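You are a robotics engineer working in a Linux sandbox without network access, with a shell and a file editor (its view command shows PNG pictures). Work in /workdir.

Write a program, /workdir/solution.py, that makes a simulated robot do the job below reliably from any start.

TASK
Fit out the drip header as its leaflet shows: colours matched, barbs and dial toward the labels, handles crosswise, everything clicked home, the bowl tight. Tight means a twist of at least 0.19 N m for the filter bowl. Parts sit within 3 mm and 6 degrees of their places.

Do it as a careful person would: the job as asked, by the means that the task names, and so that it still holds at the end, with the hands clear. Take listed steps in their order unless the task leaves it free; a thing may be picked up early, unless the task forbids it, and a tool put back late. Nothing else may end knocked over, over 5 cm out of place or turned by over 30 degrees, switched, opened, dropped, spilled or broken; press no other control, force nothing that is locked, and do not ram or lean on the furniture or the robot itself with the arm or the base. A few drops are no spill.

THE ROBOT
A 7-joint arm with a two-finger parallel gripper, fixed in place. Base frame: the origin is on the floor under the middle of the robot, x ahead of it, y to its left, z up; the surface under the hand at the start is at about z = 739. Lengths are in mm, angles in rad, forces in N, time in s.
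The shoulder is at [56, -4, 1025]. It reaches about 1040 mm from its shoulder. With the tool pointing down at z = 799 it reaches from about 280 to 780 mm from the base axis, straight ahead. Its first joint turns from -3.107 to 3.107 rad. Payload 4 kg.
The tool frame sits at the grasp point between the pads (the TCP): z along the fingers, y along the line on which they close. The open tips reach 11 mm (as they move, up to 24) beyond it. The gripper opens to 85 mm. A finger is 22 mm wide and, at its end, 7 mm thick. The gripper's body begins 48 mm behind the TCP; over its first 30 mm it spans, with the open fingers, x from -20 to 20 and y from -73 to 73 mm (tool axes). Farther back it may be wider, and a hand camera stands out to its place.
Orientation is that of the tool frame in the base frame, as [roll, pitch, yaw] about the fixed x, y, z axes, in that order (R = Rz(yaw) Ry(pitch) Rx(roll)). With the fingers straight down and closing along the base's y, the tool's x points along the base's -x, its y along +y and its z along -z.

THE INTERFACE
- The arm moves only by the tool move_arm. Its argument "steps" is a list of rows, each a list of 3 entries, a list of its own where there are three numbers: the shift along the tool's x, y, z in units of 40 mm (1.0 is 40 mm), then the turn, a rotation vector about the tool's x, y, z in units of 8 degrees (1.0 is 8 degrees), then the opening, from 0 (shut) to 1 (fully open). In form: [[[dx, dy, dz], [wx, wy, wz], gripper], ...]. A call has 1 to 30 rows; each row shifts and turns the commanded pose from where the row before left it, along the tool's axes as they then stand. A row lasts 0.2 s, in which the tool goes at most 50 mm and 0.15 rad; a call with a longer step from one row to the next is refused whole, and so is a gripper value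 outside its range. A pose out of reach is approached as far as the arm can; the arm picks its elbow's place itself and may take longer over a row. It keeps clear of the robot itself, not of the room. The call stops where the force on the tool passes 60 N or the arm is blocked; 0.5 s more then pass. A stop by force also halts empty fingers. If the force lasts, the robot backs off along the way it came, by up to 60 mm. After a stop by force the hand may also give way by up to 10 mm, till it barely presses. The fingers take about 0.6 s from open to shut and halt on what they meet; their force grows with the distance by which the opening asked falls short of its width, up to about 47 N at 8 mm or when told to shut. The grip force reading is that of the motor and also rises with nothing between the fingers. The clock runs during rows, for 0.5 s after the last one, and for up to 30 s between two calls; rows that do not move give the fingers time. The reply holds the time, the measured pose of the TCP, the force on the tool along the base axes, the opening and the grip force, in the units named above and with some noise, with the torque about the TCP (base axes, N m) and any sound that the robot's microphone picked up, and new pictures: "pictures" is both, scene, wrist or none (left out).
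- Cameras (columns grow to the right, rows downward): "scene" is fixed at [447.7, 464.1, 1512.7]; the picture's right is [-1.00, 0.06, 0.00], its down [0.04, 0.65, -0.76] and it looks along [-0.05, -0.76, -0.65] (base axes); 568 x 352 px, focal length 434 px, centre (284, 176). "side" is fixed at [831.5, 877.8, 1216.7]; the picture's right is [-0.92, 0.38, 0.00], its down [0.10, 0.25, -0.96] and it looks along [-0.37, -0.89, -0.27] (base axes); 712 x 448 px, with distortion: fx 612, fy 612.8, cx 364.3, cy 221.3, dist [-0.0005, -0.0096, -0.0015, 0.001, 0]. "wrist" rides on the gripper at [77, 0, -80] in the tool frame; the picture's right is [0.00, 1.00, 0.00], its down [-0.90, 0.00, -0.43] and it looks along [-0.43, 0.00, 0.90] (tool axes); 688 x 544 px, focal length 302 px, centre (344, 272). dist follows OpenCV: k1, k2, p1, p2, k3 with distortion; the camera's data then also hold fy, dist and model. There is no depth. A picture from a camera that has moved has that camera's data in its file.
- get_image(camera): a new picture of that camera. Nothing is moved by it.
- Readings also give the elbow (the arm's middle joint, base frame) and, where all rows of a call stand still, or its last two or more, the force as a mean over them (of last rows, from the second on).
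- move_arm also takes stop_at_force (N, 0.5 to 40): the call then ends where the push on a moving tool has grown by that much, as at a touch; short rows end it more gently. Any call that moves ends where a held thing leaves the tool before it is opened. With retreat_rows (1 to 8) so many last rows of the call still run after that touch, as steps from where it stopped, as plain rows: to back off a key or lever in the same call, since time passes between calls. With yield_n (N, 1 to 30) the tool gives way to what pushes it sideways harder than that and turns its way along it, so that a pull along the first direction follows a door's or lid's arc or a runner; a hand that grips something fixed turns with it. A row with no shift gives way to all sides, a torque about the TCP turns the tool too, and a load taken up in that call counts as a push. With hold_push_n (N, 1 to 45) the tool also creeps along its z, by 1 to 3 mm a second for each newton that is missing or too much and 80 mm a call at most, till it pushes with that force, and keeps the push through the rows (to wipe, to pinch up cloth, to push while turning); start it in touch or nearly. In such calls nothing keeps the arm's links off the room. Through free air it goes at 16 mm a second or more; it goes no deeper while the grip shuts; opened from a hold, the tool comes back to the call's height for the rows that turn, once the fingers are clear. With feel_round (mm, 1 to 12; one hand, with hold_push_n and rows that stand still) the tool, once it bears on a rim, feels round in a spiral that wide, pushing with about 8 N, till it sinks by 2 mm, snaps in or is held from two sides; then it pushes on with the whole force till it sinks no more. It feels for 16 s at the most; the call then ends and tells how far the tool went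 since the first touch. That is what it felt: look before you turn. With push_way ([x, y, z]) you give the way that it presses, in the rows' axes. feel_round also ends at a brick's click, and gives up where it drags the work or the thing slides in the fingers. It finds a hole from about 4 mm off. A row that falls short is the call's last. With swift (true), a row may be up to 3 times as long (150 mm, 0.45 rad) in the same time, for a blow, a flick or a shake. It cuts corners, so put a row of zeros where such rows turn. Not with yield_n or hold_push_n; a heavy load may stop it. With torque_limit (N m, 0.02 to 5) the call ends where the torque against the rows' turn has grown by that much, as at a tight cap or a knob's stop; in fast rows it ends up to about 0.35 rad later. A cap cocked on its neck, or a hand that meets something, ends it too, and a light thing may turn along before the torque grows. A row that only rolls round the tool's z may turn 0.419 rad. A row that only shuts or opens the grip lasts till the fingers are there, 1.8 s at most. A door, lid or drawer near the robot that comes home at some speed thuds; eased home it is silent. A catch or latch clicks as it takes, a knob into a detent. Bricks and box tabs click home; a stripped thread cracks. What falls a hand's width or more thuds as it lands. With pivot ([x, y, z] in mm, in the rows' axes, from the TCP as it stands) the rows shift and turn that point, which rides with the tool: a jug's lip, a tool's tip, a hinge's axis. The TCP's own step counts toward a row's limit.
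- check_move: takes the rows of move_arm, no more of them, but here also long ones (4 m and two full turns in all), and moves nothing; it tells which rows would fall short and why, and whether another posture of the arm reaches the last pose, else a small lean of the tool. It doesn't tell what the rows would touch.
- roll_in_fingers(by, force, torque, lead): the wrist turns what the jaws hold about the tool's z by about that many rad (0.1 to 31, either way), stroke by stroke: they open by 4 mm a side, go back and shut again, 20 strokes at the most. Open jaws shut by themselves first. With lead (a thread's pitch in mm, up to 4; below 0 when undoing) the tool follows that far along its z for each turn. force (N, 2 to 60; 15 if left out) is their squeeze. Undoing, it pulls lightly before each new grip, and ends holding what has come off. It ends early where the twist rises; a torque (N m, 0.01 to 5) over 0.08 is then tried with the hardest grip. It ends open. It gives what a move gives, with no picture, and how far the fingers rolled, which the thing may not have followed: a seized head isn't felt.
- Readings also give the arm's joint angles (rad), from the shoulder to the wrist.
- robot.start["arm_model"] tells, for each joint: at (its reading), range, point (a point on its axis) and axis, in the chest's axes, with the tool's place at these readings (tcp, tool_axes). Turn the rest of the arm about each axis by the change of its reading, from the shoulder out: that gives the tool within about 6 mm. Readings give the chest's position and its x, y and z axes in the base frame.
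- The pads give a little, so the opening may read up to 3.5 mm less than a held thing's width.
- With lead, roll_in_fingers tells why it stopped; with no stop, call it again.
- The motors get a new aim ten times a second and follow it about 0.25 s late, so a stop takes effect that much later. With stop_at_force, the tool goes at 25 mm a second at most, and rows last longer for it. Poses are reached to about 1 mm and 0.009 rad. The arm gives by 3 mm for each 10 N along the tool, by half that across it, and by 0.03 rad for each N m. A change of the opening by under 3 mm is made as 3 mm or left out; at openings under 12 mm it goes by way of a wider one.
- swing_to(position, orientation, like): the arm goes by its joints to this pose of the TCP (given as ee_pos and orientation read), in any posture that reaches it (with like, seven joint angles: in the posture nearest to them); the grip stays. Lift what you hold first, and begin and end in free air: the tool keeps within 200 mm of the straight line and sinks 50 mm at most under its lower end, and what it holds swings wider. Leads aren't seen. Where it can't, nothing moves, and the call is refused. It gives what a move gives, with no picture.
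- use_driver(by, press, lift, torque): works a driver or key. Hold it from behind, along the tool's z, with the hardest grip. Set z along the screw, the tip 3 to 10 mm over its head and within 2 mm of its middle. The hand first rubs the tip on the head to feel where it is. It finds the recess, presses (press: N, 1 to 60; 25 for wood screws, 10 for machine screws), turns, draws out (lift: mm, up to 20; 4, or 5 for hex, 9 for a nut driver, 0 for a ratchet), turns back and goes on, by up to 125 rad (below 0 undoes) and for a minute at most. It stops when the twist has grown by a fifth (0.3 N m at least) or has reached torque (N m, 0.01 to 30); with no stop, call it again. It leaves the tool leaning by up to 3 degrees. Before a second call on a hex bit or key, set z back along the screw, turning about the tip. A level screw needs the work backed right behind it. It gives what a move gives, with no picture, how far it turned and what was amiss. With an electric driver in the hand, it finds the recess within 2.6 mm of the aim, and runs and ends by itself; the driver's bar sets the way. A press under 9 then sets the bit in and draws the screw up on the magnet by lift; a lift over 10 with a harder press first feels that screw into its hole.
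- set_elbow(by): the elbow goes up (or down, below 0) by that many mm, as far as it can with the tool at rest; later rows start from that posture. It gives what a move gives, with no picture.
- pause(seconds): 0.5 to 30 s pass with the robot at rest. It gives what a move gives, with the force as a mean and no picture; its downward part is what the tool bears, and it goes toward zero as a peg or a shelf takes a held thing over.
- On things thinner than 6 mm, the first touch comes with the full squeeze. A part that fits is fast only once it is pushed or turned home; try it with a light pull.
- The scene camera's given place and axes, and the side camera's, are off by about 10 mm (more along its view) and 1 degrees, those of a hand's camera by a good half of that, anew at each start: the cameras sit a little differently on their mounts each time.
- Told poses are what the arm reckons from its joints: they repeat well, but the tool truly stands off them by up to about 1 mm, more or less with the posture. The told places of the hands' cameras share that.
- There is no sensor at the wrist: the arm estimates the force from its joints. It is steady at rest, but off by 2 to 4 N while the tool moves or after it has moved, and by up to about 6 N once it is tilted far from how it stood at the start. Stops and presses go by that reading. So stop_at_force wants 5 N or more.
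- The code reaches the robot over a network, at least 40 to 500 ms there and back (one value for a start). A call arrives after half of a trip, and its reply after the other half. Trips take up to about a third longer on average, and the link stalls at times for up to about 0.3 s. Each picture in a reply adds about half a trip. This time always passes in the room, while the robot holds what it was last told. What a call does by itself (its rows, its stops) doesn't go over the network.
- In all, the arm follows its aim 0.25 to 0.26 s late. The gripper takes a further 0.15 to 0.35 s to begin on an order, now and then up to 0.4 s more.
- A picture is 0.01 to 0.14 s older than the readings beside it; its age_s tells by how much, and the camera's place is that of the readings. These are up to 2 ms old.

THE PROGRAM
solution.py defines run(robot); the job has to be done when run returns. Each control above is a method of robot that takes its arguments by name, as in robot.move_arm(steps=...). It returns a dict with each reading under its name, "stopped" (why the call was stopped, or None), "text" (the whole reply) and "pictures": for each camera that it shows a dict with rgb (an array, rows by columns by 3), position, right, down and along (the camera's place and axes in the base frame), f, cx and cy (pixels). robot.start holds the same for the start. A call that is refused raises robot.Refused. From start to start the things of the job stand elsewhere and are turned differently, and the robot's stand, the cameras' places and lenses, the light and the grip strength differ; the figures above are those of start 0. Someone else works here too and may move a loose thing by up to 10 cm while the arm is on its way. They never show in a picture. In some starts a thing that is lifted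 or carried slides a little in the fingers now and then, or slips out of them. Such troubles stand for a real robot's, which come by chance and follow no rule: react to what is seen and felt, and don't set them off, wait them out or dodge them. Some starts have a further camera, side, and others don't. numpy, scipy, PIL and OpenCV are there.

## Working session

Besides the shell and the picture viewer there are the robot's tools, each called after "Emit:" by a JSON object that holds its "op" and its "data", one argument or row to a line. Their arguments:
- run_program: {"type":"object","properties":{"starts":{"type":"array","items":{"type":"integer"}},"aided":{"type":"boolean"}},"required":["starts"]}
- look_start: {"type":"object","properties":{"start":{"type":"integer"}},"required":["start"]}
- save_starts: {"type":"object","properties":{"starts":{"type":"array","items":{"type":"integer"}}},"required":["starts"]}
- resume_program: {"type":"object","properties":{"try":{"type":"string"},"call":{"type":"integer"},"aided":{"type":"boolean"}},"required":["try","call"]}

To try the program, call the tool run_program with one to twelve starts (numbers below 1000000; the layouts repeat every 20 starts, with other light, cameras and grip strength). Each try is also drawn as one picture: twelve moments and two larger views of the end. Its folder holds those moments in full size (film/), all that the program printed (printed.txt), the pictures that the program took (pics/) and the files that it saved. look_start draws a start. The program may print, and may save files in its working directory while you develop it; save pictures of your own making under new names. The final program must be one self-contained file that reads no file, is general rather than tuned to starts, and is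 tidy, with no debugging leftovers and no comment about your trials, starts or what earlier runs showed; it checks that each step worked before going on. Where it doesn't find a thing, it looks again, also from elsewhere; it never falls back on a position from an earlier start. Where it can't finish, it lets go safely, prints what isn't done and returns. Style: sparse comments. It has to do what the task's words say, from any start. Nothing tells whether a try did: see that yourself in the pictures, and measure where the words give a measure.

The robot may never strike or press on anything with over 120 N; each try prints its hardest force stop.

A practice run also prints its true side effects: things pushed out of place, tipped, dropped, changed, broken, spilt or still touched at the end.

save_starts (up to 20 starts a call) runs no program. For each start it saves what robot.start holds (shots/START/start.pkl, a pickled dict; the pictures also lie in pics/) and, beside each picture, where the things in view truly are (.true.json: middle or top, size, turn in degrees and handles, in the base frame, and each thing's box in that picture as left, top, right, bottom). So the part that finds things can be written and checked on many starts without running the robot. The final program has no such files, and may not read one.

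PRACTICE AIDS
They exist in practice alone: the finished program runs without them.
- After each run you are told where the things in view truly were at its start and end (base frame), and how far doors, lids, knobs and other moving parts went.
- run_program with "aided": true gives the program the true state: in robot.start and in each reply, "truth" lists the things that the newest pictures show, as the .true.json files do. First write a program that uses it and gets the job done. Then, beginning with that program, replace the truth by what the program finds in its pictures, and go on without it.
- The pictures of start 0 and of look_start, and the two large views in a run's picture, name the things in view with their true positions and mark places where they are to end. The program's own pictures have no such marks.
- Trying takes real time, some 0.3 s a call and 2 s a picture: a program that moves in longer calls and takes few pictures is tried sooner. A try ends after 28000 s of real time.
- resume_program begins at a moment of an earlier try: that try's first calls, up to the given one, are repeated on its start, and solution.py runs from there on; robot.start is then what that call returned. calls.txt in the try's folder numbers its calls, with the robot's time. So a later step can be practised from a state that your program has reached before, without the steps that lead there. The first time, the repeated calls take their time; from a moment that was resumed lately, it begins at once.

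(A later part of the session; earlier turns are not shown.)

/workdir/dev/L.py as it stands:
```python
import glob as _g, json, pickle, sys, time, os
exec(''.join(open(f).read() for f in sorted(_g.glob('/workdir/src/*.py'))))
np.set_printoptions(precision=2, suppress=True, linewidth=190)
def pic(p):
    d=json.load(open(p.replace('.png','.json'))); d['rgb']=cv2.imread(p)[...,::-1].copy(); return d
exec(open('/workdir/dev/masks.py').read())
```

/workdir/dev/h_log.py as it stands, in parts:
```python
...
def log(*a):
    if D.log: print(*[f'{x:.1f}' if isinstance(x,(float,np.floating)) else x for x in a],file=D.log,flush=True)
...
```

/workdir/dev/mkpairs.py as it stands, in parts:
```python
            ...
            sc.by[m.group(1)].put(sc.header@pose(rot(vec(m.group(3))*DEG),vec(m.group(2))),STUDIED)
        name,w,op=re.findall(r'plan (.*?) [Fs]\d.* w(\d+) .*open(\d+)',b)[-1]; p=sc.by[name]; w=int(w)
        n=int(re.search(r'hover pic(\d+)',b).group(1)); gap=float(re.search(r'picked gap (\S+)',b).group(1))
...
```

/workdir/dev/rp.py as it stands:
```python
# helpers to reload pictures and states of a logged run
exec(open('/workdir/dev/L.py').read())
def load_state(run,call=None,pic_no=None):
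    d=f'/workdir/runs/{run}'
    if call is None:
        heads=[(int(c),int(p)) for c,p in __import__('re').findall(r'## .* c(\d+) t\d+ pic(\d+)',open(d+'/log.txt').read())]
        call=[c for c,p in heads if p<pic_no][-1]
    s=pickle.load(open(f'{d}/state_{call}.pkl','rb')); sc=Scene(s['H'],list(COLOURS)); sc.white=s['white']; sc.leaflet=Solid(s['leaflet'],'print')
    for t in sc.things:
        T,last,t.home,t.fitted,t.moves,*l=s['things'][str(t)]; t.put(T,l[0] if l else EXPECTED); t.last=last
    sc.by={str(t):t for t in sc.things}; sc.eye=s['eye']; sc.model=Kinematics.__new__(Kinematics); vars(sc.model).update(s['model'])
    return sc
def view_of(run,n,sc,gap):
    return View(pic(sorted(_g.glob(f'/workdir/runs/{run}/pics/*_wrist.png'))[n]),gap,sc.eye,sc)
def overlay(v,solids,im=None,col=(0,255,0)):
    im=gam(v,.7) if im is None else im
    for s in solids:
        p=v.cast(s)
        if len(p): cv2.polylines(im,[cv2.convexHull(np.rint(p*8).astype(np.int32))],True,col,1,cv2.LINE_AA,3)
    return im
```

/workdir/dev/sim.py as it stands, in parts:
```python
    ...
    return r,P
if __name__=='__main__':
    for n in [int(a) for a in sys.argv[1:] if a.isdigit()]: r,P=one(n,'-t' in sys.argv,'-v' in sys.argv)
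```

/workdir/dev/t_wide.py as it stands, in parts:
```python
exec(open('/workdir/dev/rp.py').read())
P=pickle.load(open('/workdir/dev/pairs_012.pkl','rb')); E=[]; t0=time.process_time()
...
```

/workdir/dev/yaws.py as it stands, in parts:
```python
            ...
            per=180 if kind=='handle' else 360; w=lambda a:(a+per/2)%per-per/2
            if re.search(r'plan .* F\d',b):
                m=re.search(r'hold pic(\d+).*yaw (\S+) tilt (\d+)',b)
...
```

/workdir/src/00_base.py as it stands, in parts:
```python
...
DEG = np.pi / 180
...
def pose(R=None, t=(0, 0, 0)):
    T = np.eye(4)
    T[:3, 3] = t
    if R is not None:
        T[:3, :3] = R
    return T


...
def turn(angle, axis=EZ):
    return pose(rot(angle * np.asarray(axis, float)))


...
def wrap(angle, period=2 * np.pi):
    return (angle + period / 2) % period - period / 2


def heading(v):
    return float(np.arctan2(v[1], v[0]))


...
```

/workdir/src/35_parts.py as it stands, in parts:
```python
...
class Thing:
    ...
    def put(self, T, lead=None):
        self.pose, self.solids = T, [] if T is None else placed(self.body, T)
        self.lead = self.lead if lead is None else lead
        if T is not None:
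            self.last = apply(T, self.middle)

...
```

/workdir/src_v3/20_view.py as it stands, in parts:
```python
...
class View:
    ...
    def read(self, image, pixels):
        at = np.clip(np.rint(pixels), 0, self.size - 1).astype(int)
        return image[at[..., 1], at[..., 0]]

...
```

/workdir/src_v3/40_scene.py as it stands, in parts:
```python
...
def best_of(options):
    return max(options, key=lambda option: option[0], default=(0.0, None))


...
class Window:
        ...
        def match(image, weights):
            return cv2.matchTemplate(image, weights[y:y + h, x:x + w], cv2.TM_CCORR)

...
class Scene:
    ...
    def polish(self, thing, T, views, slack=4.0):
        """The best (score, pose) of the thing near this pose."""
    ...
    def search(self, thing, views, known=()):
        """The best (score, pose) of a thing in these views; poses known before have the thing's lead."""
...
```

Emit:
{"op": "resume_program", "data": {
  "try": "013_start51",
  "call": 366,
  "aided": true
}}

```text
start 51: the program ran to its end; ended at 702 s after 35 calls; force stops 0; side effects: none; picture: runs/019_start51/film.png
truly, at the start (base frame, mm): filter disc pack middle [438.0, 233.0, 771.0], turned -48.0 degrees; red flow cartridge middle [749.0, -196.0, 755.0], turned -104.0 degrees; green flow cartridge middle [703.0, -116.0, 755.0], turned 60.0 degrees; yellow flow cartridge middle [387.0, 14.0, 755.0], turned 112.0 degrees; blue flow cartridge middle [427.0, -345.0, 755.0], turned -173.0 degrees; filter spine middle [504.0, 436.0, 791.0], turned -77.0 degrees; filter bowl middle [689.0, 514.0, 766.0], turned -99.0 degrees; pressure gauge middle [437.0, 116.0, 750.0], turned -9.0 degrees; red line tap middle [634.0, -189.0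, 753.0], turned -178.0 degrees; red tap handle middle [563.0, -379.0, 747.0], turned 100.0 degrees; green line tap middle [720.0, -354.0, 753.0], turned -37.0 degrees; green tap handle middle [633.0, -298.0, 747.0], turned 85.0 degrees; yellow line tap middle [545.0, -519.0, 753.0], turned -14.0 degrees; yellow tap handle middle [642.0, -361.0, 747.0], turned 102.0 degrees; blue line tap middle [644.0, -467.0, 753.0], turned -102.0 degrees; blue tap handle middle [456.0, -22.0, 747.0], turned 40.0 degrees
truly, at the end (base frame, mm): filter disc pack middle [438.0, 233.0, 771.0], turned -48.0 degrees; red flow cartridge middle [564.0, 68.0, 813.0], turned -75.0 degrees; green flow cartridge middle [564.0, 4.0, 813.0], turned 74.0 degrees; yellow flow cartridge middle [564.0, -60.0, 814.0], turned 108.0 degrees; blue flow cartridge middle [564.0, -124.0, 813.0], turned -144.0 degrees; filter spine middle [504.0, 436.0, 791.0], turned -77.0 degrees; filter bowl middle [689.0, 514.0, 766.0], turned -99.0 degrees; pressure gauge middle [437.0, 116.0, 750.0], turned -9.0 degrees; red line tap middle [552.0, 68.0, 828.0], turned -90.0 degrees; red tap handle middle [563.0, -379.0, 747.0], turned 100.0 degrees; green line tap middle [553.0, 4.0, 829.0], turned -90.0 degrees; green tap handle middle [633.0, -298.0, 747.0], turned 85.0 degrees; yellow line tap middle [553.0, -60.0, 828.0], turned -89.0 degrees; yellow tap handle middle [642.0, -361.0, 747.0], turned 102.0 degrees; blue line tap middle [644.0, -467.0, 753.0], turned -102.0 degrees; blue tap handle middle [456.0, -22.0, 747.0], turned 40.0 degrees
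green tcp [195.7  -0.6 157.5] gap 49.7 F [-0.9 -0.4  3.9] Mz 0.06 (90.0, -83.0, 0) False 
shut tcp [196.    0.5  98.7] gap 33.5 F [-0.6 -1.4  2. ] Mz -0.04 (90.0, -83.0, 0) False 
turn tcp [196.1   0.5  98.6] gap 33.5 F [-0.5 -0.8  3.9] Mz -0.05 (90.0, -85.0, 0) False 
turn tcp [196.    0.5  98.7] gap 33.5 F [ 0.5 -0.9  3.4] Mz -0.16 (90.0, -87.0, 0) False 
turn tcp [196.2   0.3  98.6] gap 33.5 F [ 0.1 -1.6  3.4] Mz -0.06 (90.0, -90.0, 0) False 
open tcp [196.2   0.4  98.6] gap 50.4 F [ 0.1 -1.4  3.3] Mz -0.06 (90.0, -90.0, 0) False 
up tcp [196.4   0.9 158.7] gap 50.4 F [-0.7 -1.4  0.3] Mz 0.06 (90.0, -90.0, 0) False 
yellow tcp [259.7   0.1 151.8] gap 14.3 F [ 0.  -2.   2.2] Mz -0.01 (90.0, -89.0, 0) False 
touch tcp [260.   -0.1 135.8] gap 14.3 F [ 1.1 -1.1  2.6] Mz 0.13 (90.0, -89.0, 0) False stopped in row 13: the force on the tool changed by as much 
f20 tcp [259.7  -0.2 135.5] gap 14.3 F [ 1.9 -2.7 20.8] Mz 0.16 (90.0, -89.0, 0) False 
f30 tcp [259.6  -0.2 135.4] gap 14.8 F [ 1.8 -4.7 31.2] Mz 0.15 (89.0, -89.0, 0) False 
f35 tcp [259.7  -0.4 135.3] gap 14.8 F [ 1.2 -4.3 34.4] Mz 0.15 (89.0, -89.0, 0) False 
f40 tcp [259.2  -0.4 133.7] gap 13.5 F [ 1.4 -4.2 38.7] Mz 0.13 (89.0, -89.0, 0) True 
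f5 tcp [259.6  -0.  134.2] gap 14.8 F [-0.3 -1.7  2.2] Mz 0.11 (89.0, -89.0, 0) True stopped in row 6: the held thing left the tool; the commande
foot 58.91987439503316
up tcp [259.1  -1.  184.6] gap 14.8 F [-0.2 -0.2  0.6] Mz 0.12 (89.0, -89.0, 0) True
```

```bash
cd /workdir; cat > dev/t_yaw.py <<'E'
exec(open('/workdir/dev/rp.py').read())
import re
def cases():
    for f in sorted(_g.glob('/workdir/runs/01[23]_start*/log.txt')):
        run=f.split('/')[-2]
        for b in open(f).read().split('## ')[1:]:
            h=re.match(r'(\w+ tap|\w+ handle|gauge) c(\d+)',b)
            m=re.search(r'let go.*\n(?:    c.*\n)*  measure pic(\d+) (\S+) .*yaw (\S+) tilt (\d+)',b)
            if h and m and int(m.group(4))<4 and float(m.group(2))>.4 and re.search(r'plan .* F\d',b):
                yield run,int(h.group(2)),h.group(1),int(m.group(1)),float(m.group(3)),float(re.findall(r'open(\d+)',b)[-1])
def multi(sc,p,views,offs):
    return best_of(sc.polish(p,p.pose@turn(a*DEG),views) for a in offs)[1]
if __name__=='__main__':
    E=collections.defaultdict(list)
    for run,call,name,n,yaw,op in cases():
        sc=load_state(run,call); p=sc.by[name]; p.put(None); views=[view_of(run,k,sc,op) for k in (n-1,n)]; per=2*np.pi/p.turns
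        for off in (-7,0,7):
            p.put(sc.header@pose(t=(p.x,0,p.seat))@turn((yaw+off)*DEG))
            for key,T in (('one',multi(sc,p,views,[0])),('three',multi(sc,p,views,[0,-6,6])),('again',sc.polish(p,multi(sc,p,views,[0]),views)[1])):
                E[p.name,key,abs(off)].append((wrap(heading(T[:3,0])-heading(sc.header[:3,0])-yaw*DEG,per)/DEG,run[2:],n))
    for k,v in sorted(E.items()): print(k,len(v),'rms',round(np.sqrt(np.mean([e[0]**2 for e in v])),2),[(round(float(e[0])),e[1].replace('start',''),e[2]) for e in v if abs(e[0])>2.5][:8])
E
OMP_NUM_THREADS=1 timeout 570 python3 dev/t_yaw.py
```

```text
('gauge', 'again', 0) 2 rms 0.85 []
('gauge', 'again', 7) 4 rms 2.67 [(5, '2_2', 191)]
('gauge', 'one', 0) 2 rms 0.78 []
('gauge', 'one', 7) 4 rms 2.89 [(5, '2_2', 191)]
('gauge', 'three', 0) 2 rms 0.59 []
('gauge', 'three', 7) 4 rms 0.68 []
('handle', 'again', 0) 32 rms 1.83 [(10, '2_2', 131)]
('handle', 'again', 7) 64 rms 0.71 [(4, '2_2', 131)]
('handle', 'one', 0) 32 rms 1.3 [(7, '2_2', 131)]
('handle', 'one', 7) 64 rms 1.02 [(-3, '2_2', 131), (7, '2_2', 131)]
('handle', 'three', 0) 32 rms 0.91 [(5, '2_2', 131)]
('handle', 'three', 7) 64 rms 1.74 [(11, '2_2', 131), (7, '2_2', 131)]
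('tap', 'again', 0) 35 rms 1.1 [(-5, '3_59', 81)]
('tap', 'again', 7) 70 rms 2.12 [(-5, '2_4', 81), (-4, '2_4', 98), (-4, '2_8', 100), (3, '3_51', 60), (-3, '3_51', 84), (3, '3_51', 107), (3, '3_51', 120), (3, '3_55', 53)]
('tap', 'one', 0) 35 rms 0.79 [(-4, '3_59', 81)]
('tap', 'one', 7) 70 rms 2.88 [(3, '2_12', 85), (-4, '2_12', 99), (-6, '2_4', 81), (-4, '2_4', 98), (-3, '2_8', 82), (-3, '2_8', 89), (-4, '2_8', 100), (-5, '2_9', 46)]
('tap', 'three', 0) 35 rms 1.08 [(-4, '2_8', 100), (-4, '3_59', 81)]
('tap', 'three', 7) 70 rms 0.96 [(-5, '3_59', 81), (-4, '3_59', 81)]
```

```bash
cd /workdir; ls; wc -l src/*.py
```

```text
dev
pics
runs
shots
solution.py
src
src_v1
src_v2
src_v3
start0
state_0.pkl
    96 src/00_base.py
    83 src/10_arm.py
    63 src/12_move.py
    50 src/15_solid.py
    56 src/16_hand.py
   159 src/20_view.py
   109 src/25_fit.py
   114 src/30_header.py
   213 src/35_parts.py
   326 src/40_scene.py
    52 src/45_slide.py
    79 src/50_grasp.py
   111 src/55_pilot.py
   106 src/60_survey.py
   179 src/65_plan.py
   370 src/70_job.py
  2166 total
```

```bash
cd /workdir; cat src/00_base.py src/10_arm.py src/12_move.py src/15_solid.py src/16_hand.py
```

```text
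"""Fits out the drip header: cartridges, taps, handles, gauge, spine, disc pack and bowl, in the leaflet's order.

Lengths are in mm and angles in rad. A pose is a 4x4 matrix in the base frame unless it says otherwise.
"""
import collections
import contextlib
import functools
import itertools

import cv2
import numpy as np
from scipy.linalg import block_diag
from scipy.ndimage import maximum_filter
from scipy.spatial import ConvexHull
from scipy.spatial.distance import cdist
from scipy.spatial.transform import Rotation

EX, EY, EZ = np.eye(3)
DEG = np.pi / 180
TABLE = 739.0


class Trouble(Exception):
    """A step did not work."""


class Stuck(Trouble):
    """There is no step left to try."""


def unit(v):
    v = np.asarray(v, float)
    return v / np.maximum(np.linalg.norm(v, axis=-1, keepdims=True), 1e-9)


def rot(vector):
    return cv2.Rodrigues(np.asarray(vector, float))[0]


def rotvec(R):
    return cv2.Rodrigues(np.ascontiguousarray(R))[0][:, 0]


def pose(R=None, t=(0, 0, 0)):
    T = np.eye(4)
    T[:3, 3] = t
    if R is not None:
        T[:3, :3] = R
    return T


def inv(T):
    return pose(T[:3, :3].T, -T[:3, :3].T @ T[:3, 3])


def apply(T, points):
    return np.asarray(points, float) @ T[:3, :3].T + T[:3, 3]


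def shifted(T, by):
    return pose(T[:3, :3], T[:3, 3] + by)


def turn(angle, axis=EZ):
    return pose(rot(angle * np.asarray(axis, float)))


def nudge(six):
    return pose(rot(six[3:]), six[:3])


def between(A, B, share):
    return pose(rot(share * rotvec(B[:3, :3] @ A[:3, :3].T)) @ A[:3, :3], A[:3, 3] + share * (B[:3, 3] - A[:3, 3]))


def wrap(angle, period=2 * np.pi):
    return (angle + period / 2) % period - period / 2


def heading(v):
    return float(np.arctan2(v[1], v[0]))


def level(angle):
    return np.array([np.cos(angle), np.sin(angle), 0.0])


def angle_between(a, b):
    return float(np.arccos(np.clip(unit(a) @ unit(b), -1, 1)))


def frame(z, y, t=(0, 0, 0)):
    """The pose with this z axis whose y axis lies nearest to the one given."""
    z = unit(z)
    x = unit(np.cross(y, z))
    return pose(np.column_stack([x, np.cross(z, x), z]), t)


class Kinematics:
    """The arm's joints: where a posture puts the tool, and the postures that reach a tool pose."""
    UPPER, FORE, HAND = 420.8, 314.3, 309.5
    SWIVELS = np.linspace(-0.9, 0.9, 7)

    def __init__(self, start):
        model = start['arm_model']
        chest = pose(np.array(start['chest axes']).T, start['chest position'])
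        self.rest = np.array(model['at'])
        self.range = np.array(model['range'])
        self.points = apply(chest, model['point'])
        self.axes = unit(np.array(model['axis']) @ chest[:3, :3].T)
        self.tool = chest @ pose(np.array(model['tool_axes']).T, model['tcp'])
        self.shoulder = np.array([*self.points[0, :2], self.points[1, 2]])

    def chain(self, q):
        """The tool's pose and its Jacobian, in metres and rad."""
        T, points, axes = np.eye(4), [], []
        for point, axis, change in zip(self.points, self.axes, q - self.rest):
            points.append(apply(T, point))
            axes.append(T[:3, :3] @ axis)
            R = rot(axis * change)
            T = T @ pose(R, point - R @ point)
        T = T @ self.tool
        return T, np.hstack([np.cross(axes, T[:3, 3] - points) / 1000, axes]).T

    def forward(self, q):
        return self.chain(q)[0]

    def track(self, q, goal):
        """The posture that a straight move from this one ends in, or None where it can't be made."""
        for _ in range(40):
            T, J = self.chain(q)
            error = np.concatenate([(goal[:3, 3] - T[:3, 3]) / 1000, rotvec(goal[:3, :3] @ T[:3, :3].T)])
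            if np.abs(error).max() < 3e-4:
                return q if q[3] > 0.14 else None
            step = J.T @ np.linalg.solve(J @ J.T + 1e-6 * np.eye(6), error)
            q = q + step * min(1, 0.15 / np.abs(step).max())
            if (q < self.range[:, 0]).any() or (q > self.range[:, 1]).any():
                return None
        return None

    def postures(self, poses):
        """For each pose, rough joint angles at each swivel of the elbow and either way of the wrist, and their strain."""
        line = poses[:, None, :3, 3] - self.HAND * poses[:, None, :3, 2] - self.shoulder
        reach = np.linalg.norm(line, axis=-1, keepdims=True)
        along, span = line / reach, reach.clip(120, self.UPPER + self.FORE - 0.1)
        up = unit(EZ - along * along[..., 2:])
        a = (self.UPPER ** 2 - self.FORE ** 2 + span ** 2) / (2 * span)
        out = np.cos(self.SWIVELS)[:, None] * up + np.sin(self.SWIVELS)[:, None] * np.cross(along, up)
        upper = (a * along + np.sqrt(self.UPPER ** 2 - a ** 2) * out) / self.UPPER
        ahead = np.where((upper * along)[..., :2].sum(-1) < 0, -1, 1)
        q1, q2 = np.arctan2(ahead * upper[..., 1], ahead * upper[..., 0]), ahead * np.arccos(upper[..., 2].clip(-1, 1))
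        R = self._zy(q1, q2)
        fore = np.einsum('...ji,...j->...i', R, unit(line - self.UPPER * upper))
        q3, q4 = -np.arctan2(fore[..., 1], fore[..., 0]), np.arccos(fore[..., 2].clip(-1, 1))
        M = (R @ self._zy(-q3, q4)).swapaxes(-1, -2) @ (poses[:, None, :3, :3] * [-1, -1, 1])
        q5, q7 = -np.arctan2(M[..., 1, 2], M[..., 0, 2]), -np.arctan2(M[..., 2, 1], -M[..., 2, 0])
        q6 = np.arccos(M[..., 2, 2].clip(-1, 1))
        q = np.concatenate([np.stack([q1, q2, q3, q4, q5, q6, q7], -1),
                            np.stack([q1, q2, q3, q4, wrap(q5 + np.pi), -q6, wrap(q7 + np.pi)], -1)], 1)
        margin = np.minimum(q - self.range[:, 0], self.range[:, 1] - q).min(-1)
        reach, singular = reach[..., 0], np.exp(-(q[..., 5] / 0.3) ** 2) * np.sin(q[..., 4]) ** 2
        strain = (0.5 * np.tile(self.SWIVELS, 2) ** 2 + 0.05 * (q[..., 4] ** 2 + q[..., 2] ** 2) + 0.02 * q[..., 6] ** 2
                  + 12 * np.maximum(0.35 - margin, 0) ** 2 + np.maximum(reach - 710, 0) / 15 + 2 * singular)
        return q, np.where((margin > 0.04) & (reach < self.UPPER + self.FORE - 2), strain, np.inf)

    def easiest(self, *poses):
        """The least strained posture for the first pose from which straight moves reach the others, or None."""
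        q, strain = self.postures(np.array(poses))
        worst = strain.max(0)
        for k in np.argsort(worst)[:np.isfinite(worst).sum()]:
            joints = self.track(q[0, k], poses[0])
            if joints is not None and all(self.track(joints, T) is not None for T in poses[1:]):
                return joints
        return None

    @staticmethod
    def _zy(a, b):
        ca, sa, cb, sb = np.cos(a), np.sin(a), np.cos(b), np.sin(b)
        return np.stack([ca * cb, -sa, ca * sb, sa * cb, ca, sa * sb, -sb, 0 * a, cb], -1).reshape(*a.shape, 3, 3)


class Arm:
    """Sends moves to the robot and keeps its newest readings."""

    def __init__(self, robot):
        self.robot, self.model = robot, Kinematics(robot.start)
        self.opening, self.clicked = 1.0, False
        self.note(robot.start)

    def note(self, reply):
        self.tool = pose(Rotation.from_euler('xyz', reply['orientation']).as_matrix(), reply['ee_pos'])
        self.joints, self.gap = np.array(reply['joint angles']), reply['finger_gap']
        self.force, self.torque = np.array(reply['wrist_force']), np.array(reply['ft_torque'])
        self.stopped, self.text = reply.get('stopped'), reply.get('text', '')
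        self.clicked |= any(line.startswith('heard') and ('snap' in line or 'click' in line) for line in self.text.splitlines())

    def call(self, name, **arguments):
        try:
            self.note(getattr(self.robot, name)(**arguments))
        except self.robot.Refused as refusal:
            raise Trouble(f'the robot refused a move: {refusal}') from refusal

    def follow(self, poses, **options):
        """Goes through these poses, one row each; False if the move was cut short."""
        steps = [inv(a) @ b for a, b in zip([self.tool, *poses], poses)]
        if max(np.linalg.norm(rotvec(T[:3, :3])) for T in steps) > 0.145:
            return self.follow([T for a, b in zip([self.tool, *poses], poses) for T in (between(a, b, 0.5), b)], **options)
        rows = [[(T[:3, 3] / 40).tolist(), (rotvec(T[:3, :3]) / (8 * DEG)).tolist(), self.opening] for T in steps]
        for first in range(0, len(rows), 30):
            self.call('move_arm', steps=rows[first:first + 30], pictures='none', **options)
            if self.stopped:
                return False
        return True

    def line(self, goal, stride=25.0, **options):
        step = inv(self.tool) @ goal
        count = int(max(np.linalg.norm(step[:3, 3]) / stride, np.linalg.norm(rotvec(step[:3, :3])) / 0.1)) + 1
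        return self.follow([between(self.tool, goal, (k + 1) / count) for k in range(count)], **options)

    def rise(self, height, stride=25.0):
        return self.line(shifted(self.tool, height * EZ), stride)

    def settle(self, goal, within=0.5):
        """Takes up what the joints' friction left of a move."""
        for _ in range(3):
            error = inv(self.tool) @ goal
            if np.linalg.norm(error[:3, 3]) < within and np.linalg.norm(rotvec(error[:3, :3])) < 0.012:
                break
            self.line(goal)

    def rest(self, rows=1, **options):
        return self.follow([self.tool] * rows, **options)

    def set_gap(self, gap):
        self.opening = float(np.clip(gap / 85, 0, 1))
        self.rest()

    def swing(self, joints):
        T = self.model.forward(joints)
        self.call('swing_to', position=T[:3, 3].tolist(), like=joints.tolist(),
                  orientation=Rotation.from_matrix(T[:3, :3]).as_euler('xyz').tolist())
        return not self.stopped


class Solid:
    """A convex piece of one colour, kept as its corners and its face planes."""

    def __init__(self, corners, colour, planes=None):
        self.corners, self.colour = np.asarray(corners, float), colour
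        self.planes = np.unique(ConvexHull(self.corners).equations.round(5), axis=0) if planes is None else planes
        self.middle = (self.corners.max(0) + self.corners.min(0)) / 2
        self.radius = np.linalg.norm(self.corners - self.middle, axis=1).max()

    def at(self, T):
        return Solid(apply(T, self.corners), self.colour, self.planes @ inv(T))

    def distance(self, points):
        """Never more than the true distance; below zero inside."""
        return (points @ self.planes[:, :3].T + self.planes[:, 3]).max(-1)

    def may_hide(self, points, origin):
        return (np.vstack([points, origin]) @ self.planes[:, :3].T + self.planes[:, 3]).min(0).max() < -2

    def crossing(self, origin, points):
        """Where rays from the origin enter, in units of the way to each point; infinite for a miss."""
        slope = (points - origin) @ self.planes[:, :3].T
        height = self.planes[:, :3] @ origin + self.planes[:, 3]
        t = -height / np.where(np.abs(slope) < 1e-9, 1e-9, slope)
        enter, leave = np.where(slope < 0, t, 0).max(1), np.where(slope >= 0, t, np.inf).min(1)
        return np.where(enter < leave, enter, np.inf)


def box(x, y, z, colour):
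    return Solid(list(itertools.product(x, y, z)), colour)


def lathe(profile, colour, sides=24, phase=0.0):
    """The solid swept by (radius, height) pairs round the z axis."""
    angles = phase + np.arange(sides) * 2 * np.pi / sides
    return Solid([(r * np.cos(a), r * np.sin(a), z) for r, z in profile for a in angles], colour)


def rod(radius, low, high, colour, sides=24, phase=0.0):
    return lathe([(radius, low), (radius, high)], colour, sides, phase)


def placed(solids, T):
    return [solid.at(T) for solid in solids]


def middle_of(solids):
    return max(solids, key=lambda solid: solid.radius).middle


BODY = np.array([(0, y, -66, 20) for y in (-22, 0, 22)] + [(0, y, -88, 30) for y in (-16, 16)]
                + [(0, 0, z, 41) for z in (-112, -140, -170)] + [(0, 0, z, 50) for z in (-205, -245, -285, -310)]
                + [(80, y, -95, 23) for y in (-10, 10)] + [(55, 0, -110, 20), (-42, 0, -92, 19), (-42, 0, -108, 19)]
                + [(x, y, -148, 20) for x in (45, 63) for y in (-30, 0, 30)], float)
PALM = box((-32, 32), (-38, 38), (-90, -58), 'black')


def fingertip(gap):
    """How far the tips reach beyond the TCP."""
    return np.sqrt(56.7 ** 2 - (gap / 2 - 5.5) ** 2) - 32


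def finger_shapes(gap):
    """The side view (y, z) of a finger and of its links, each with its half width."""
    y, z = gap / 2, fingertip(gap)
    pad = [(y, z), (y + 7, z), (y + 13, z - 6), (y + 13, z - 38), (y, z - 38)]
    links = [(y + 1, z - 43), (y + 13, z - 38), (y + 31, z - 44), (63 + gap / 10, -56 - gap / 4), (7, -77)]
    return (np.array(pad), 11), (np.array(links), 19)


@functools.cache
def finger_solids(gap):
    return [Solid([(x, side * y, z) for x in (-half, half) for y, z in shape], 'black')
            for shape, half in finger_shapes(gap) for side in (-1, 1)]


@functools.cache
def hand_balls(gap):
    """Balls (x, y, z, radius) that cover the hand; the fingers are covered by bare points."""
    points = []
    for shape, half in finger_shapes(gap):
        for a, b in zip(shape, np.roll(shape, -1, 0)):
            edge = np.linspace(a, b, int(np.linalg.norm(b - a) / (0.65 * half)) + 1, endpoint=False)
            points += [(x, side * y, z, 0) for y, z in edge for x in np.linspace(-half, half, 4) for side in (-1, 1)]
    return np.vstack([points, BODY])


def balls_round(solids):
    return np.array([(*corner, 0) for solid in solids for corner in solid.corners[::1 + len(solid.corners) // 32]]
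                    + [(*solid.middle, -solid.distance(solid.middle)) for solid in solids])


def clearance(T, balls, solids, enough=30.0):
    """The least distance from balls that ride on this pose to any of the solids."""
    centres, least = apply(T, balls[:, :3]), enough
    if not solids:
        return least
    middles, radii = np.array([s.middle for s in solids]), np.array([s.radius for s in solids])
    near = cdist(middles, centres) - balls[:, 3] - radii[:, None]
    for k in np.flatnonzero(near.min(1) < enough):
        close = near[k] < least
        if close.any():
            least = min(least, (solids[k].distance(centres[close]) - balls[close, 3]).min())
    return least
```

```bash
cd /workdir; cat src/70_job.py
```

```text
class Hand:
    """Picks parts up, carries them and puts them in place, watching and feeling each step."""

    def __init__(self, pilot):
        self.pilot, self.arm, self.model, self.scene = pilot, pilot.arm, pilot.model, pilot.scene
        self.grasp = self.gap = self.imprint = None

    def go_near(self, T, lift, end):
        """Travels to a pose near T, in a posture from which T and the ways out of it can be reached."""
        joints = self.model.easiest(*ways_out(T, lift))
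        if joints is None or (joints := self.model.track(joints, end)) is None:
            raise Trouble('it is out of reach')
        self.pilot.travel(joints)

    def move(self, T, stride=25.0, **options):
        if not self.arm.line(T, stride, **options):
            raise Trouble(f'the arm stopped: {self.arm.stopped}')

    def follow(self, part, T, view, afresh):
        """Finds the part in a near view; the tool pose T as it has moved with the part, or None if that is far."""
        before = part.pose
        if afresh:
            self.scene.review(part, view)
        elif (found := self.scene.polish(part, before, [view], 1.0))[0] > part.least - 0.25:
            part.put(found[1])
        twist = rotvec(part.pose[:3, :3] @ before[:3, :3].T)
        if part.lead == GLIMPSED or part.apart(before, part.pose) > 12 or np.linalg.norm(twist) > 0.25:
            return None
        return pose(t=apply(part.pose, part.middle)) @ turn(twist[2]) @ pose(t=-apply(before, part.middle)) @ T

    def pick(self, part, grasp):
        """Lifts the part; False if it does not lie as was thought."""
        T = part.pose @ grasp.approach
        part.misses.append(T)
        self.arm.opening = (hand_room(T, grasp.width, self.pilot.obstacles(part))[1] or 85) / 85
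        self.go_near(T, HOVER, backed(T, HOVER))
        if (T := self.follow(part, T, self.pilot.picture(part), True)) is None:
            return False
        T = shifted(T, max(1.2 - over_table(T, grasp.width), 0) * EZ)
        opening = hand_room(T, grasp.width, self.pilot.obstacles(part), 0.3)[1]
        if opening is None:
            return False
        self.arm.opening = opening / 85
        self.move(backed(T, 40))
        self.move(T, 6, stop_at_force=10)
        self.arm.settle(T)
        if (T := self.follow(part, T, self.pilot.picture(part), False)) is None:
            raise Trouble(f'the {part} has moved')
        self.arm.settle(shifted(T, (self.arm.tool[2, 3] - T[2, 3]) * EZ), 1.0)
        self.arm.set_gap(0)
        if not -5 < self.arm.gap - grasp.width < 2.5:
            self.arm.set_gap(opening)
            raise Trouble(f'the fingers missed the {part}')
        hold = inv(self.arm.tool) @ part.pose @ grasp.approach @ inv(grasp.tool)
        hold[1, 3] -= apply(hold, part.middle)[1]
        self.pilot.held, self.pilot.hold, self.grasp, self.gap = part, hold, grasp, self.arm.gap
        self.imprint = Imprint(self.pilot.picture(), part, hold, grasp.width)
        self.move(shifted(self.arm.tool, 20 * EZ), 8)
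        self.move(shifted(self.arm.tool, (HOVER - 20) * EZ))
        part.misses, part.mirages = [], []
        return True

    def sweep(self, part, T, stroke):
        """Pushes a part along with the shut fingertips."""
        self.arm.set_gap(0)
        self.go_near(T, HOVER, backed(T, HOVER))
        self.move(backed(T, 35))
        self.move(T, 5, stop_at_force=8)
        self.arm.line(shifted(T, stroke), 3, stop_at_force=12)
        part.put(shifted(part.pose, self.arm.tool[:3, 3] - T[:3, 3]), GLIMPSED)
        self.move(T, 8)
        self.back_off()

    def holding(self):
        return self.pilot.held is not None and self.arm.gap > self.grasp.width - 7

    def check_hold(self):
        """Notes how the part has slid in the fingers since they shut."""
        part = self.pilot.held
        if not self.holding():
            raise Trouble('it has slipped out of the fingers')
        if self.imprint:
            view = self.pilot.picture()
            sights = [(view, self.scene.solids(part) + self.scene.labels + view.fingers)]
            self.pilot.hold = self.imprint.find(view, lambda hold: self.scene.judge(part, view.tool @ hold, sights)[0])
            if self.pilot.hold is None or abs(self.arm.gap - self.gap) > 2.5:
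                self.pilot.hold, self.imprint = self.imprint.hold, None
                raise Trouble('it has turned in the fingers')

    def carry(self, goal):
        """Brings the held part over its goal."""
        part = self.pilot.held
        T, lift = goal @ inv(self.pilot.hold), self.scene.lift(part, goal)
        self.go_near(T, lift, shifted(T, lift * EZ))
        self.check_hold()
        T = goal @ inv(self.pilot.hold)
        if clearance(T, hand_balls(self.grasp.width), self.pilot.obstacles(part)) < -2 or over_table(T, self.grasp.width) < -3:
            raise Trouble(f'the {part} has slid too far in the fingers')
        self.move(shifted(T, lift * EZ))

    def foot(self):
        return (self.arm.tool @ self.pilot.hold)[2, 3] - TABLE

    def lower(self, goal, slow_from, force):
        """Takes the held part down to just under this pose, till it bears on something."""
        T = goal @ inv(self.pilot.hold)
        start = self.arm.tool[2, 3] - T[2, 3]
        heights = [*np.arange(start, slow_from, -5.0)[1:], *np.arange(min(start, slow_from), -4, -2.0)]
        self.arm.follow([shifted(T, height * EZ) for height in heights], stop_at_force=force)
        if not self.holding():
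            raise Trouble('it has slipped out of the fingers')

    def push(self, force, rows=6, **options):
        self.arm.rest(rows, hold_push_n=force, push_way=(-self.arm.tool[2, :3]).tolist(), **options)

    def set_down(self, place):
        """Sets the held part down and lets it go."""
        part, goal = self.pilot.held, place.goal
        for force in (7, 12):
            self.lower(goal, 8, force)
            if self.foot() < goal[2, 3] - TABLE + 3:
                break
        landed = self.imprint and abs(self.foot() + TABLE - goal[2, 3]) < 5
        self.let_go(goal, place.opening)
        part.lead = EXPECTED if landed else GLIMPSED
        self.back_off()

    def enter(self, goal):
        """Sets the held part into its seat, feeling for the hole where it meets the rim."""
        part = self.pilot.held
        for width in (3, 6):
            above = shifted(goal, (part.over - part.seat + 10) * EZ) @ inv(self.pilot.hold)
            if self.arm.line(above, 10, stop_at_force=12):
                self.arm.settle(above)
            self.lower(goal, part.rim - part.seat + 4, part.drag + 8)
            if self.is_in(goal):
                return
            self.push(part.drag + part.feel, 2, feel_round=width)
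            if self.is_in(goal):
                return
            self.move(shifted(self.arm.tool, (part.over + 15 - self.foot()) * EZ), 10)
            self.check_hold()
        raise Trouble(f'the {part} does not go in')

    def is_in(self, goal):
        """Whether the held part has gone past the rim; the bowl's thread has to hold against a light pull."""
        part = self.pilot.held
        if not self.holding():
            raise Trouble('it has slipped out of the fingers')
        if np.hypot(*(self.arm.tool @ self.pilot.hold - goal)[:2, 3]) > 8:
            return False
        if not isinstance(part, Bowl) or self.foot() > part.rim + 4:
            return self.foot() < part.rim - 5
        start = self.arm.tool
        self.arm.line(shifted(start, 9 * EZ), 1.5, stop_at_force=9)
        caught = self.arm.tool[2, 3] < start[2, 3] + 4
        self.arm.line(shifted(start, 0.5 * EZ), 2, stop_at_force=12)
        return caught

    def push_home(self, part, forces):
        """Pushes down ever harder till the part clicks; stops where it gives way to the side."""
        start, gap = self.arm.tool, self.arm.gap
        for force in forces:
            for _ in range(4):
                if (part.clicks and self.arm.clicked) or np.hypot(*(self.arm.tool - start)[:2, 3]) > 4 or abs(self.arm.gap - gap) > 2.5:
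                    return
                before = self.arm.tool[2, 3]
                self.push(force)
                if before - self.arm.tool[2, 3] < 3.5:
                    break

    def let_go(self, T, opening):
        """Opens the fingers on a part that then rests at this pose."""
        self.arm.set_gap(opening)
        self.pilot.held.put(T)
        self.pilot.held = None

    def back_off(self):
        self.move(backed(self.arm.tool, 25), 8)
        self.move(backed(self.arm.tool, HOVER - 25))

    def reach_down(self, part, height, gap):
        """Goes over a seated part; returns the tool pose with the fingertips at this height on its axis."""
        tip, solids = apply(part.pose, (0, 0, height)), self.pilot.obstacles(part)
        for lean in np.arange(0, 36, 3) * DEG:
            way_in = unit((tip - self.model.shoulder) * [1, 1, 0]) * np.sin(lean) - EZ * np.cos(lean)
            tools = np.array([backed(frame(way_in, level(k * np.pi / 6), tip), fingertip(gap)) for k in range(12)])
            costs = strain_at(self.model, tools, 45) + [hand_room(T, gap, solids)[0] for T in tools]
            if costs.min() < 3:
                self.arm.opening = gap / 85
                self.go_near(tools[costs.argmin()], 45, backed(tools[costs.argmin()], 45))
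                return tools[costs.argmin()]
        raise Trouble(f'the top of the {part} is out of reach')

    def press(self, part):
        """Presses a seated part down with the fingertips; returns how high its foot then stands."""
        T = self.reach_down(part, part.height, part.press_gap)
        self.arm.set_gap(part.press_gap)
        self.move(shifted(T, 16 * EZ))
        self.arm.settle(shifted(T, 16 * EZ))
        self.arm.line(shifted(T, -8 * EZ), 2, stop_at_force=7)
        self.push_home(part, (30, 45) if part.clicks or part.drag else (15,))
        self.push(6, 3)
        foot = apply(self.arm.tool, (0, 0, fingertip(part.press_gap) - 1.3))[2] - part.height - TABLE
        self.move(shifted(self.arm.tool, 50 * EZ))
        return foot

    def screw(self, bowl):
        """Turns the bowl down its thread, after a turn back if it has jammed before; True once it is tight."""
        T = self.reach_down(bowl, bowl.height - 30, 72)
        self.move(T, 6, stop_at_force=10)
        self.arm.settle(T)
        if bowl.home:
            self.arm.call('roll_in_fingers', by=-5.0, force=45, torque=3 * TIGHT, lead=-3)
        tight = False
        for _ in range(4):
            self.arm.call('roll_in_fingers', by=25.0, force=30, torque=TIGHT, lead=3)
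            if tight := 'twist' in (self.arm.stopped or ''):
                break
        self.arm.set_gap(76)
        self.back_off()
        return tight


TIGHT = 0.45
TRIES = 20


class Job:
    """Works through the leaflet's steps."""

    def __init__(self, pilot):
        self.pilot, self.arm, self.scene, self.hand = pilot, pilot.arm, pilot.scene, Hand(pilot)
        self.busy = None  # the part that the hand is at

    def inspect(self, part, views):
        """Measures where a part has come to stand in its seat; False if it isn't seen there."""
        score, T = self.scene.measure(part, views)
        if seen := score > part.least - 0.1:
            part.put(T, EXPECTED)
        return seen

    def finish(self, part):
        """Drives home a part that stands in its seat, and feels how high it then stands."""
        self.busy, self.arm.clicked = part, False
        if isinstance(part, Bowl):
            part.home = self.hand.screw(part)
        high = self.hand.press(part) - part.seat
        if not isinstance(part, Bowl):
            part.home |= self.arm.clicked or high < (0.5 if part.clicks else 2)
        if not (part.home and -3.5 < high < 2.5):
            raise Trouble(f'the {part} does not go home')
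        if part.turns:
            self.inspect(part, [self.pilot.picture(part)])
        part.fitted = self.scene.true_to_seat(part)

    def carry_out(self, plan):
        part, goal, hand = plan.part, plan.place.goal, self.hand
        self.busy = part
        if not hand.pick(part, plan.grasp):
            return
        part.home = False
        hand.carry(goal)
        if not self.scene.in_seat(part, goal):
            part.moves += 1
            hand.set_down(plan.place)
            return
        self.arm.clicked = False
        hand.enter(goal)
        if plan.final:
            hand.push_home(part, part.pushes)
        foot = hand.foot()
        part.home = self.arm.clicked if part.clicks else bool(part.pushes) and abs(foot - part.seat) < 2.5
        hand.let_go(shifted(goal, np.clip(foot - part.seat, 0, part.rim - part.seat) * EZ), plan.place.opening)
        views = [self.pilot.picture(part)]
        hand.back_off()
        if not (self.inspect(part, views + [self.pilot.picture(part)]) or part.home and part.clicks):
            raise Trouble(f'the {part} is not seen in its seat')
        part.fitted = part.home and self.scene.true_to_seat(part) and part.pose[2, 3] - TABLE < part.seat + 3.5

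    def advance(self, part):
        """Makes one move toward fitting a part, once all things that may have moved are found again."""
        self.busy = None
        for thing in self.scene.things:
            if thing.pose is not None and thing is not part:
                with contextlib.suppress(Trouble):
                    find(self.pilot, thing)
        find(self.pilot, part)
        if self.scene.true_to_seat(part):
            return self.finish(part)
        plan = plan_for(self.pilot, part)
        if not plan or plan.cost > 14:
            plan = plan_room_for(self.pilot, part, plan.cost - 5 if plan else 25) or plan
        if plan:
            return self.carry_out(plan)
        self.busy = part
        if sweep := plan_sweep(self.pilot, part):
            return self.hand.sweep(part, *sweep)
        raise Stuck(f'there is no way to take hold of the {part}')

    def recover(self):
        """Frees the hand after a step has failed; what it still holds goes down on the table."""
        pilot, arm, hand, part = self.pilot, self.arm, self.hand, self.pilot.held
        for _ in range(2):
            if hand.holding():
                with contextlib.suppress(Trouble):
                    return self.put_aside(part)
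        if pilot.held:
            if hand.holding():
                arm.line(shifted(arm.tool, (TABLE - lowest(arm.tool, pilot.load())) * EZ), 4, stop_at_force=7)
            hand.let_go(self.scene.landing(part, arm.tool @ pilot.hold), hand.grasp.width + 12)
            part.moves = 0
        if self.busy:
            self.busy.lead = GLIMPSED
        if lowest(arm.tool, pilot.load()) < TABLE + 55 or clearance(arm.tool, pilot.load(), self.scene.solids()) < 20:
            arm.line(backed(arm.tool, 50), 10, stop_at_force=25)
        return None

    def put_aside(self, part):
        hand = self.hand
        if hand.foot() < part.over + 15:
            hand.move(shifted(self.arm.tool, (part.over + 15 - hand.foot()) * EZ), 10)
        hand.check_hold()
        T, spots = self.arm.tool @ self.pilot.hold, free_spots(self.pilot, part, self.arm.tool[:3, 3])
        for rest in [part.settled(T)] + [part.resting(rest, 0, EZ) for rest in part.rests]:
            if place := table_goals(self.pilot, part, rest, spots).place(hand.grasp._replace(tool=inv(self.pilot.hold))):
                part.moves = 0
                hand.carry(place.goal)
                return hand.set_down(place)
        raise Trouble(f'there is no place for the {part}')

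    def fit(self, parts):
        """Fits the parts of one step, in any order; one that gives trouble waits for the others."""
        waiting, tries = list(parts), collections.Counter()
        while waiting:
            part = waiting[0]
            tries[part] += 1
            try:
                self.advance(part)
            except Trouble as trouble:
                print(f'{part}: {trouble}')
                self.recover()
                tries[part] += TRIES // 4 * isinstance(trouble, Stuck)
                waiting = waiting[1:] + [part]
            waiting = [part for part in waiting if not part.fitted and tries[part] < TRIES]
        return all(part.fitted for part in parts)

    def do(self):
        for thing in self.scene.things:
            with contextlib.suppress(Trouble):
                find(self.pilot, thing)
        for _, parts in itertools.groupby(self.scene.parts, type):
            if not self.fit(list(parts)):
                break


def run(robot):
    pilot = Pilot(robot)
    try:
        survey(pilot)
        Job(pilot).do()
    except Trouble as trouble:
        print(trouble)
    with contextlib.suppress(Trouble):
        pilot.arm.set_gap(85 if pilot.held else pilot.arm.gap)
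        pilot.arm.rise(60)
    undone = [str(part) for part in pilot.scene.parts if not part.fitted] if pilot.scene else ['any part']
    print('Not fitted: ' + ', '.join(undone) if undone else 'The drip header is fitted out.')
```

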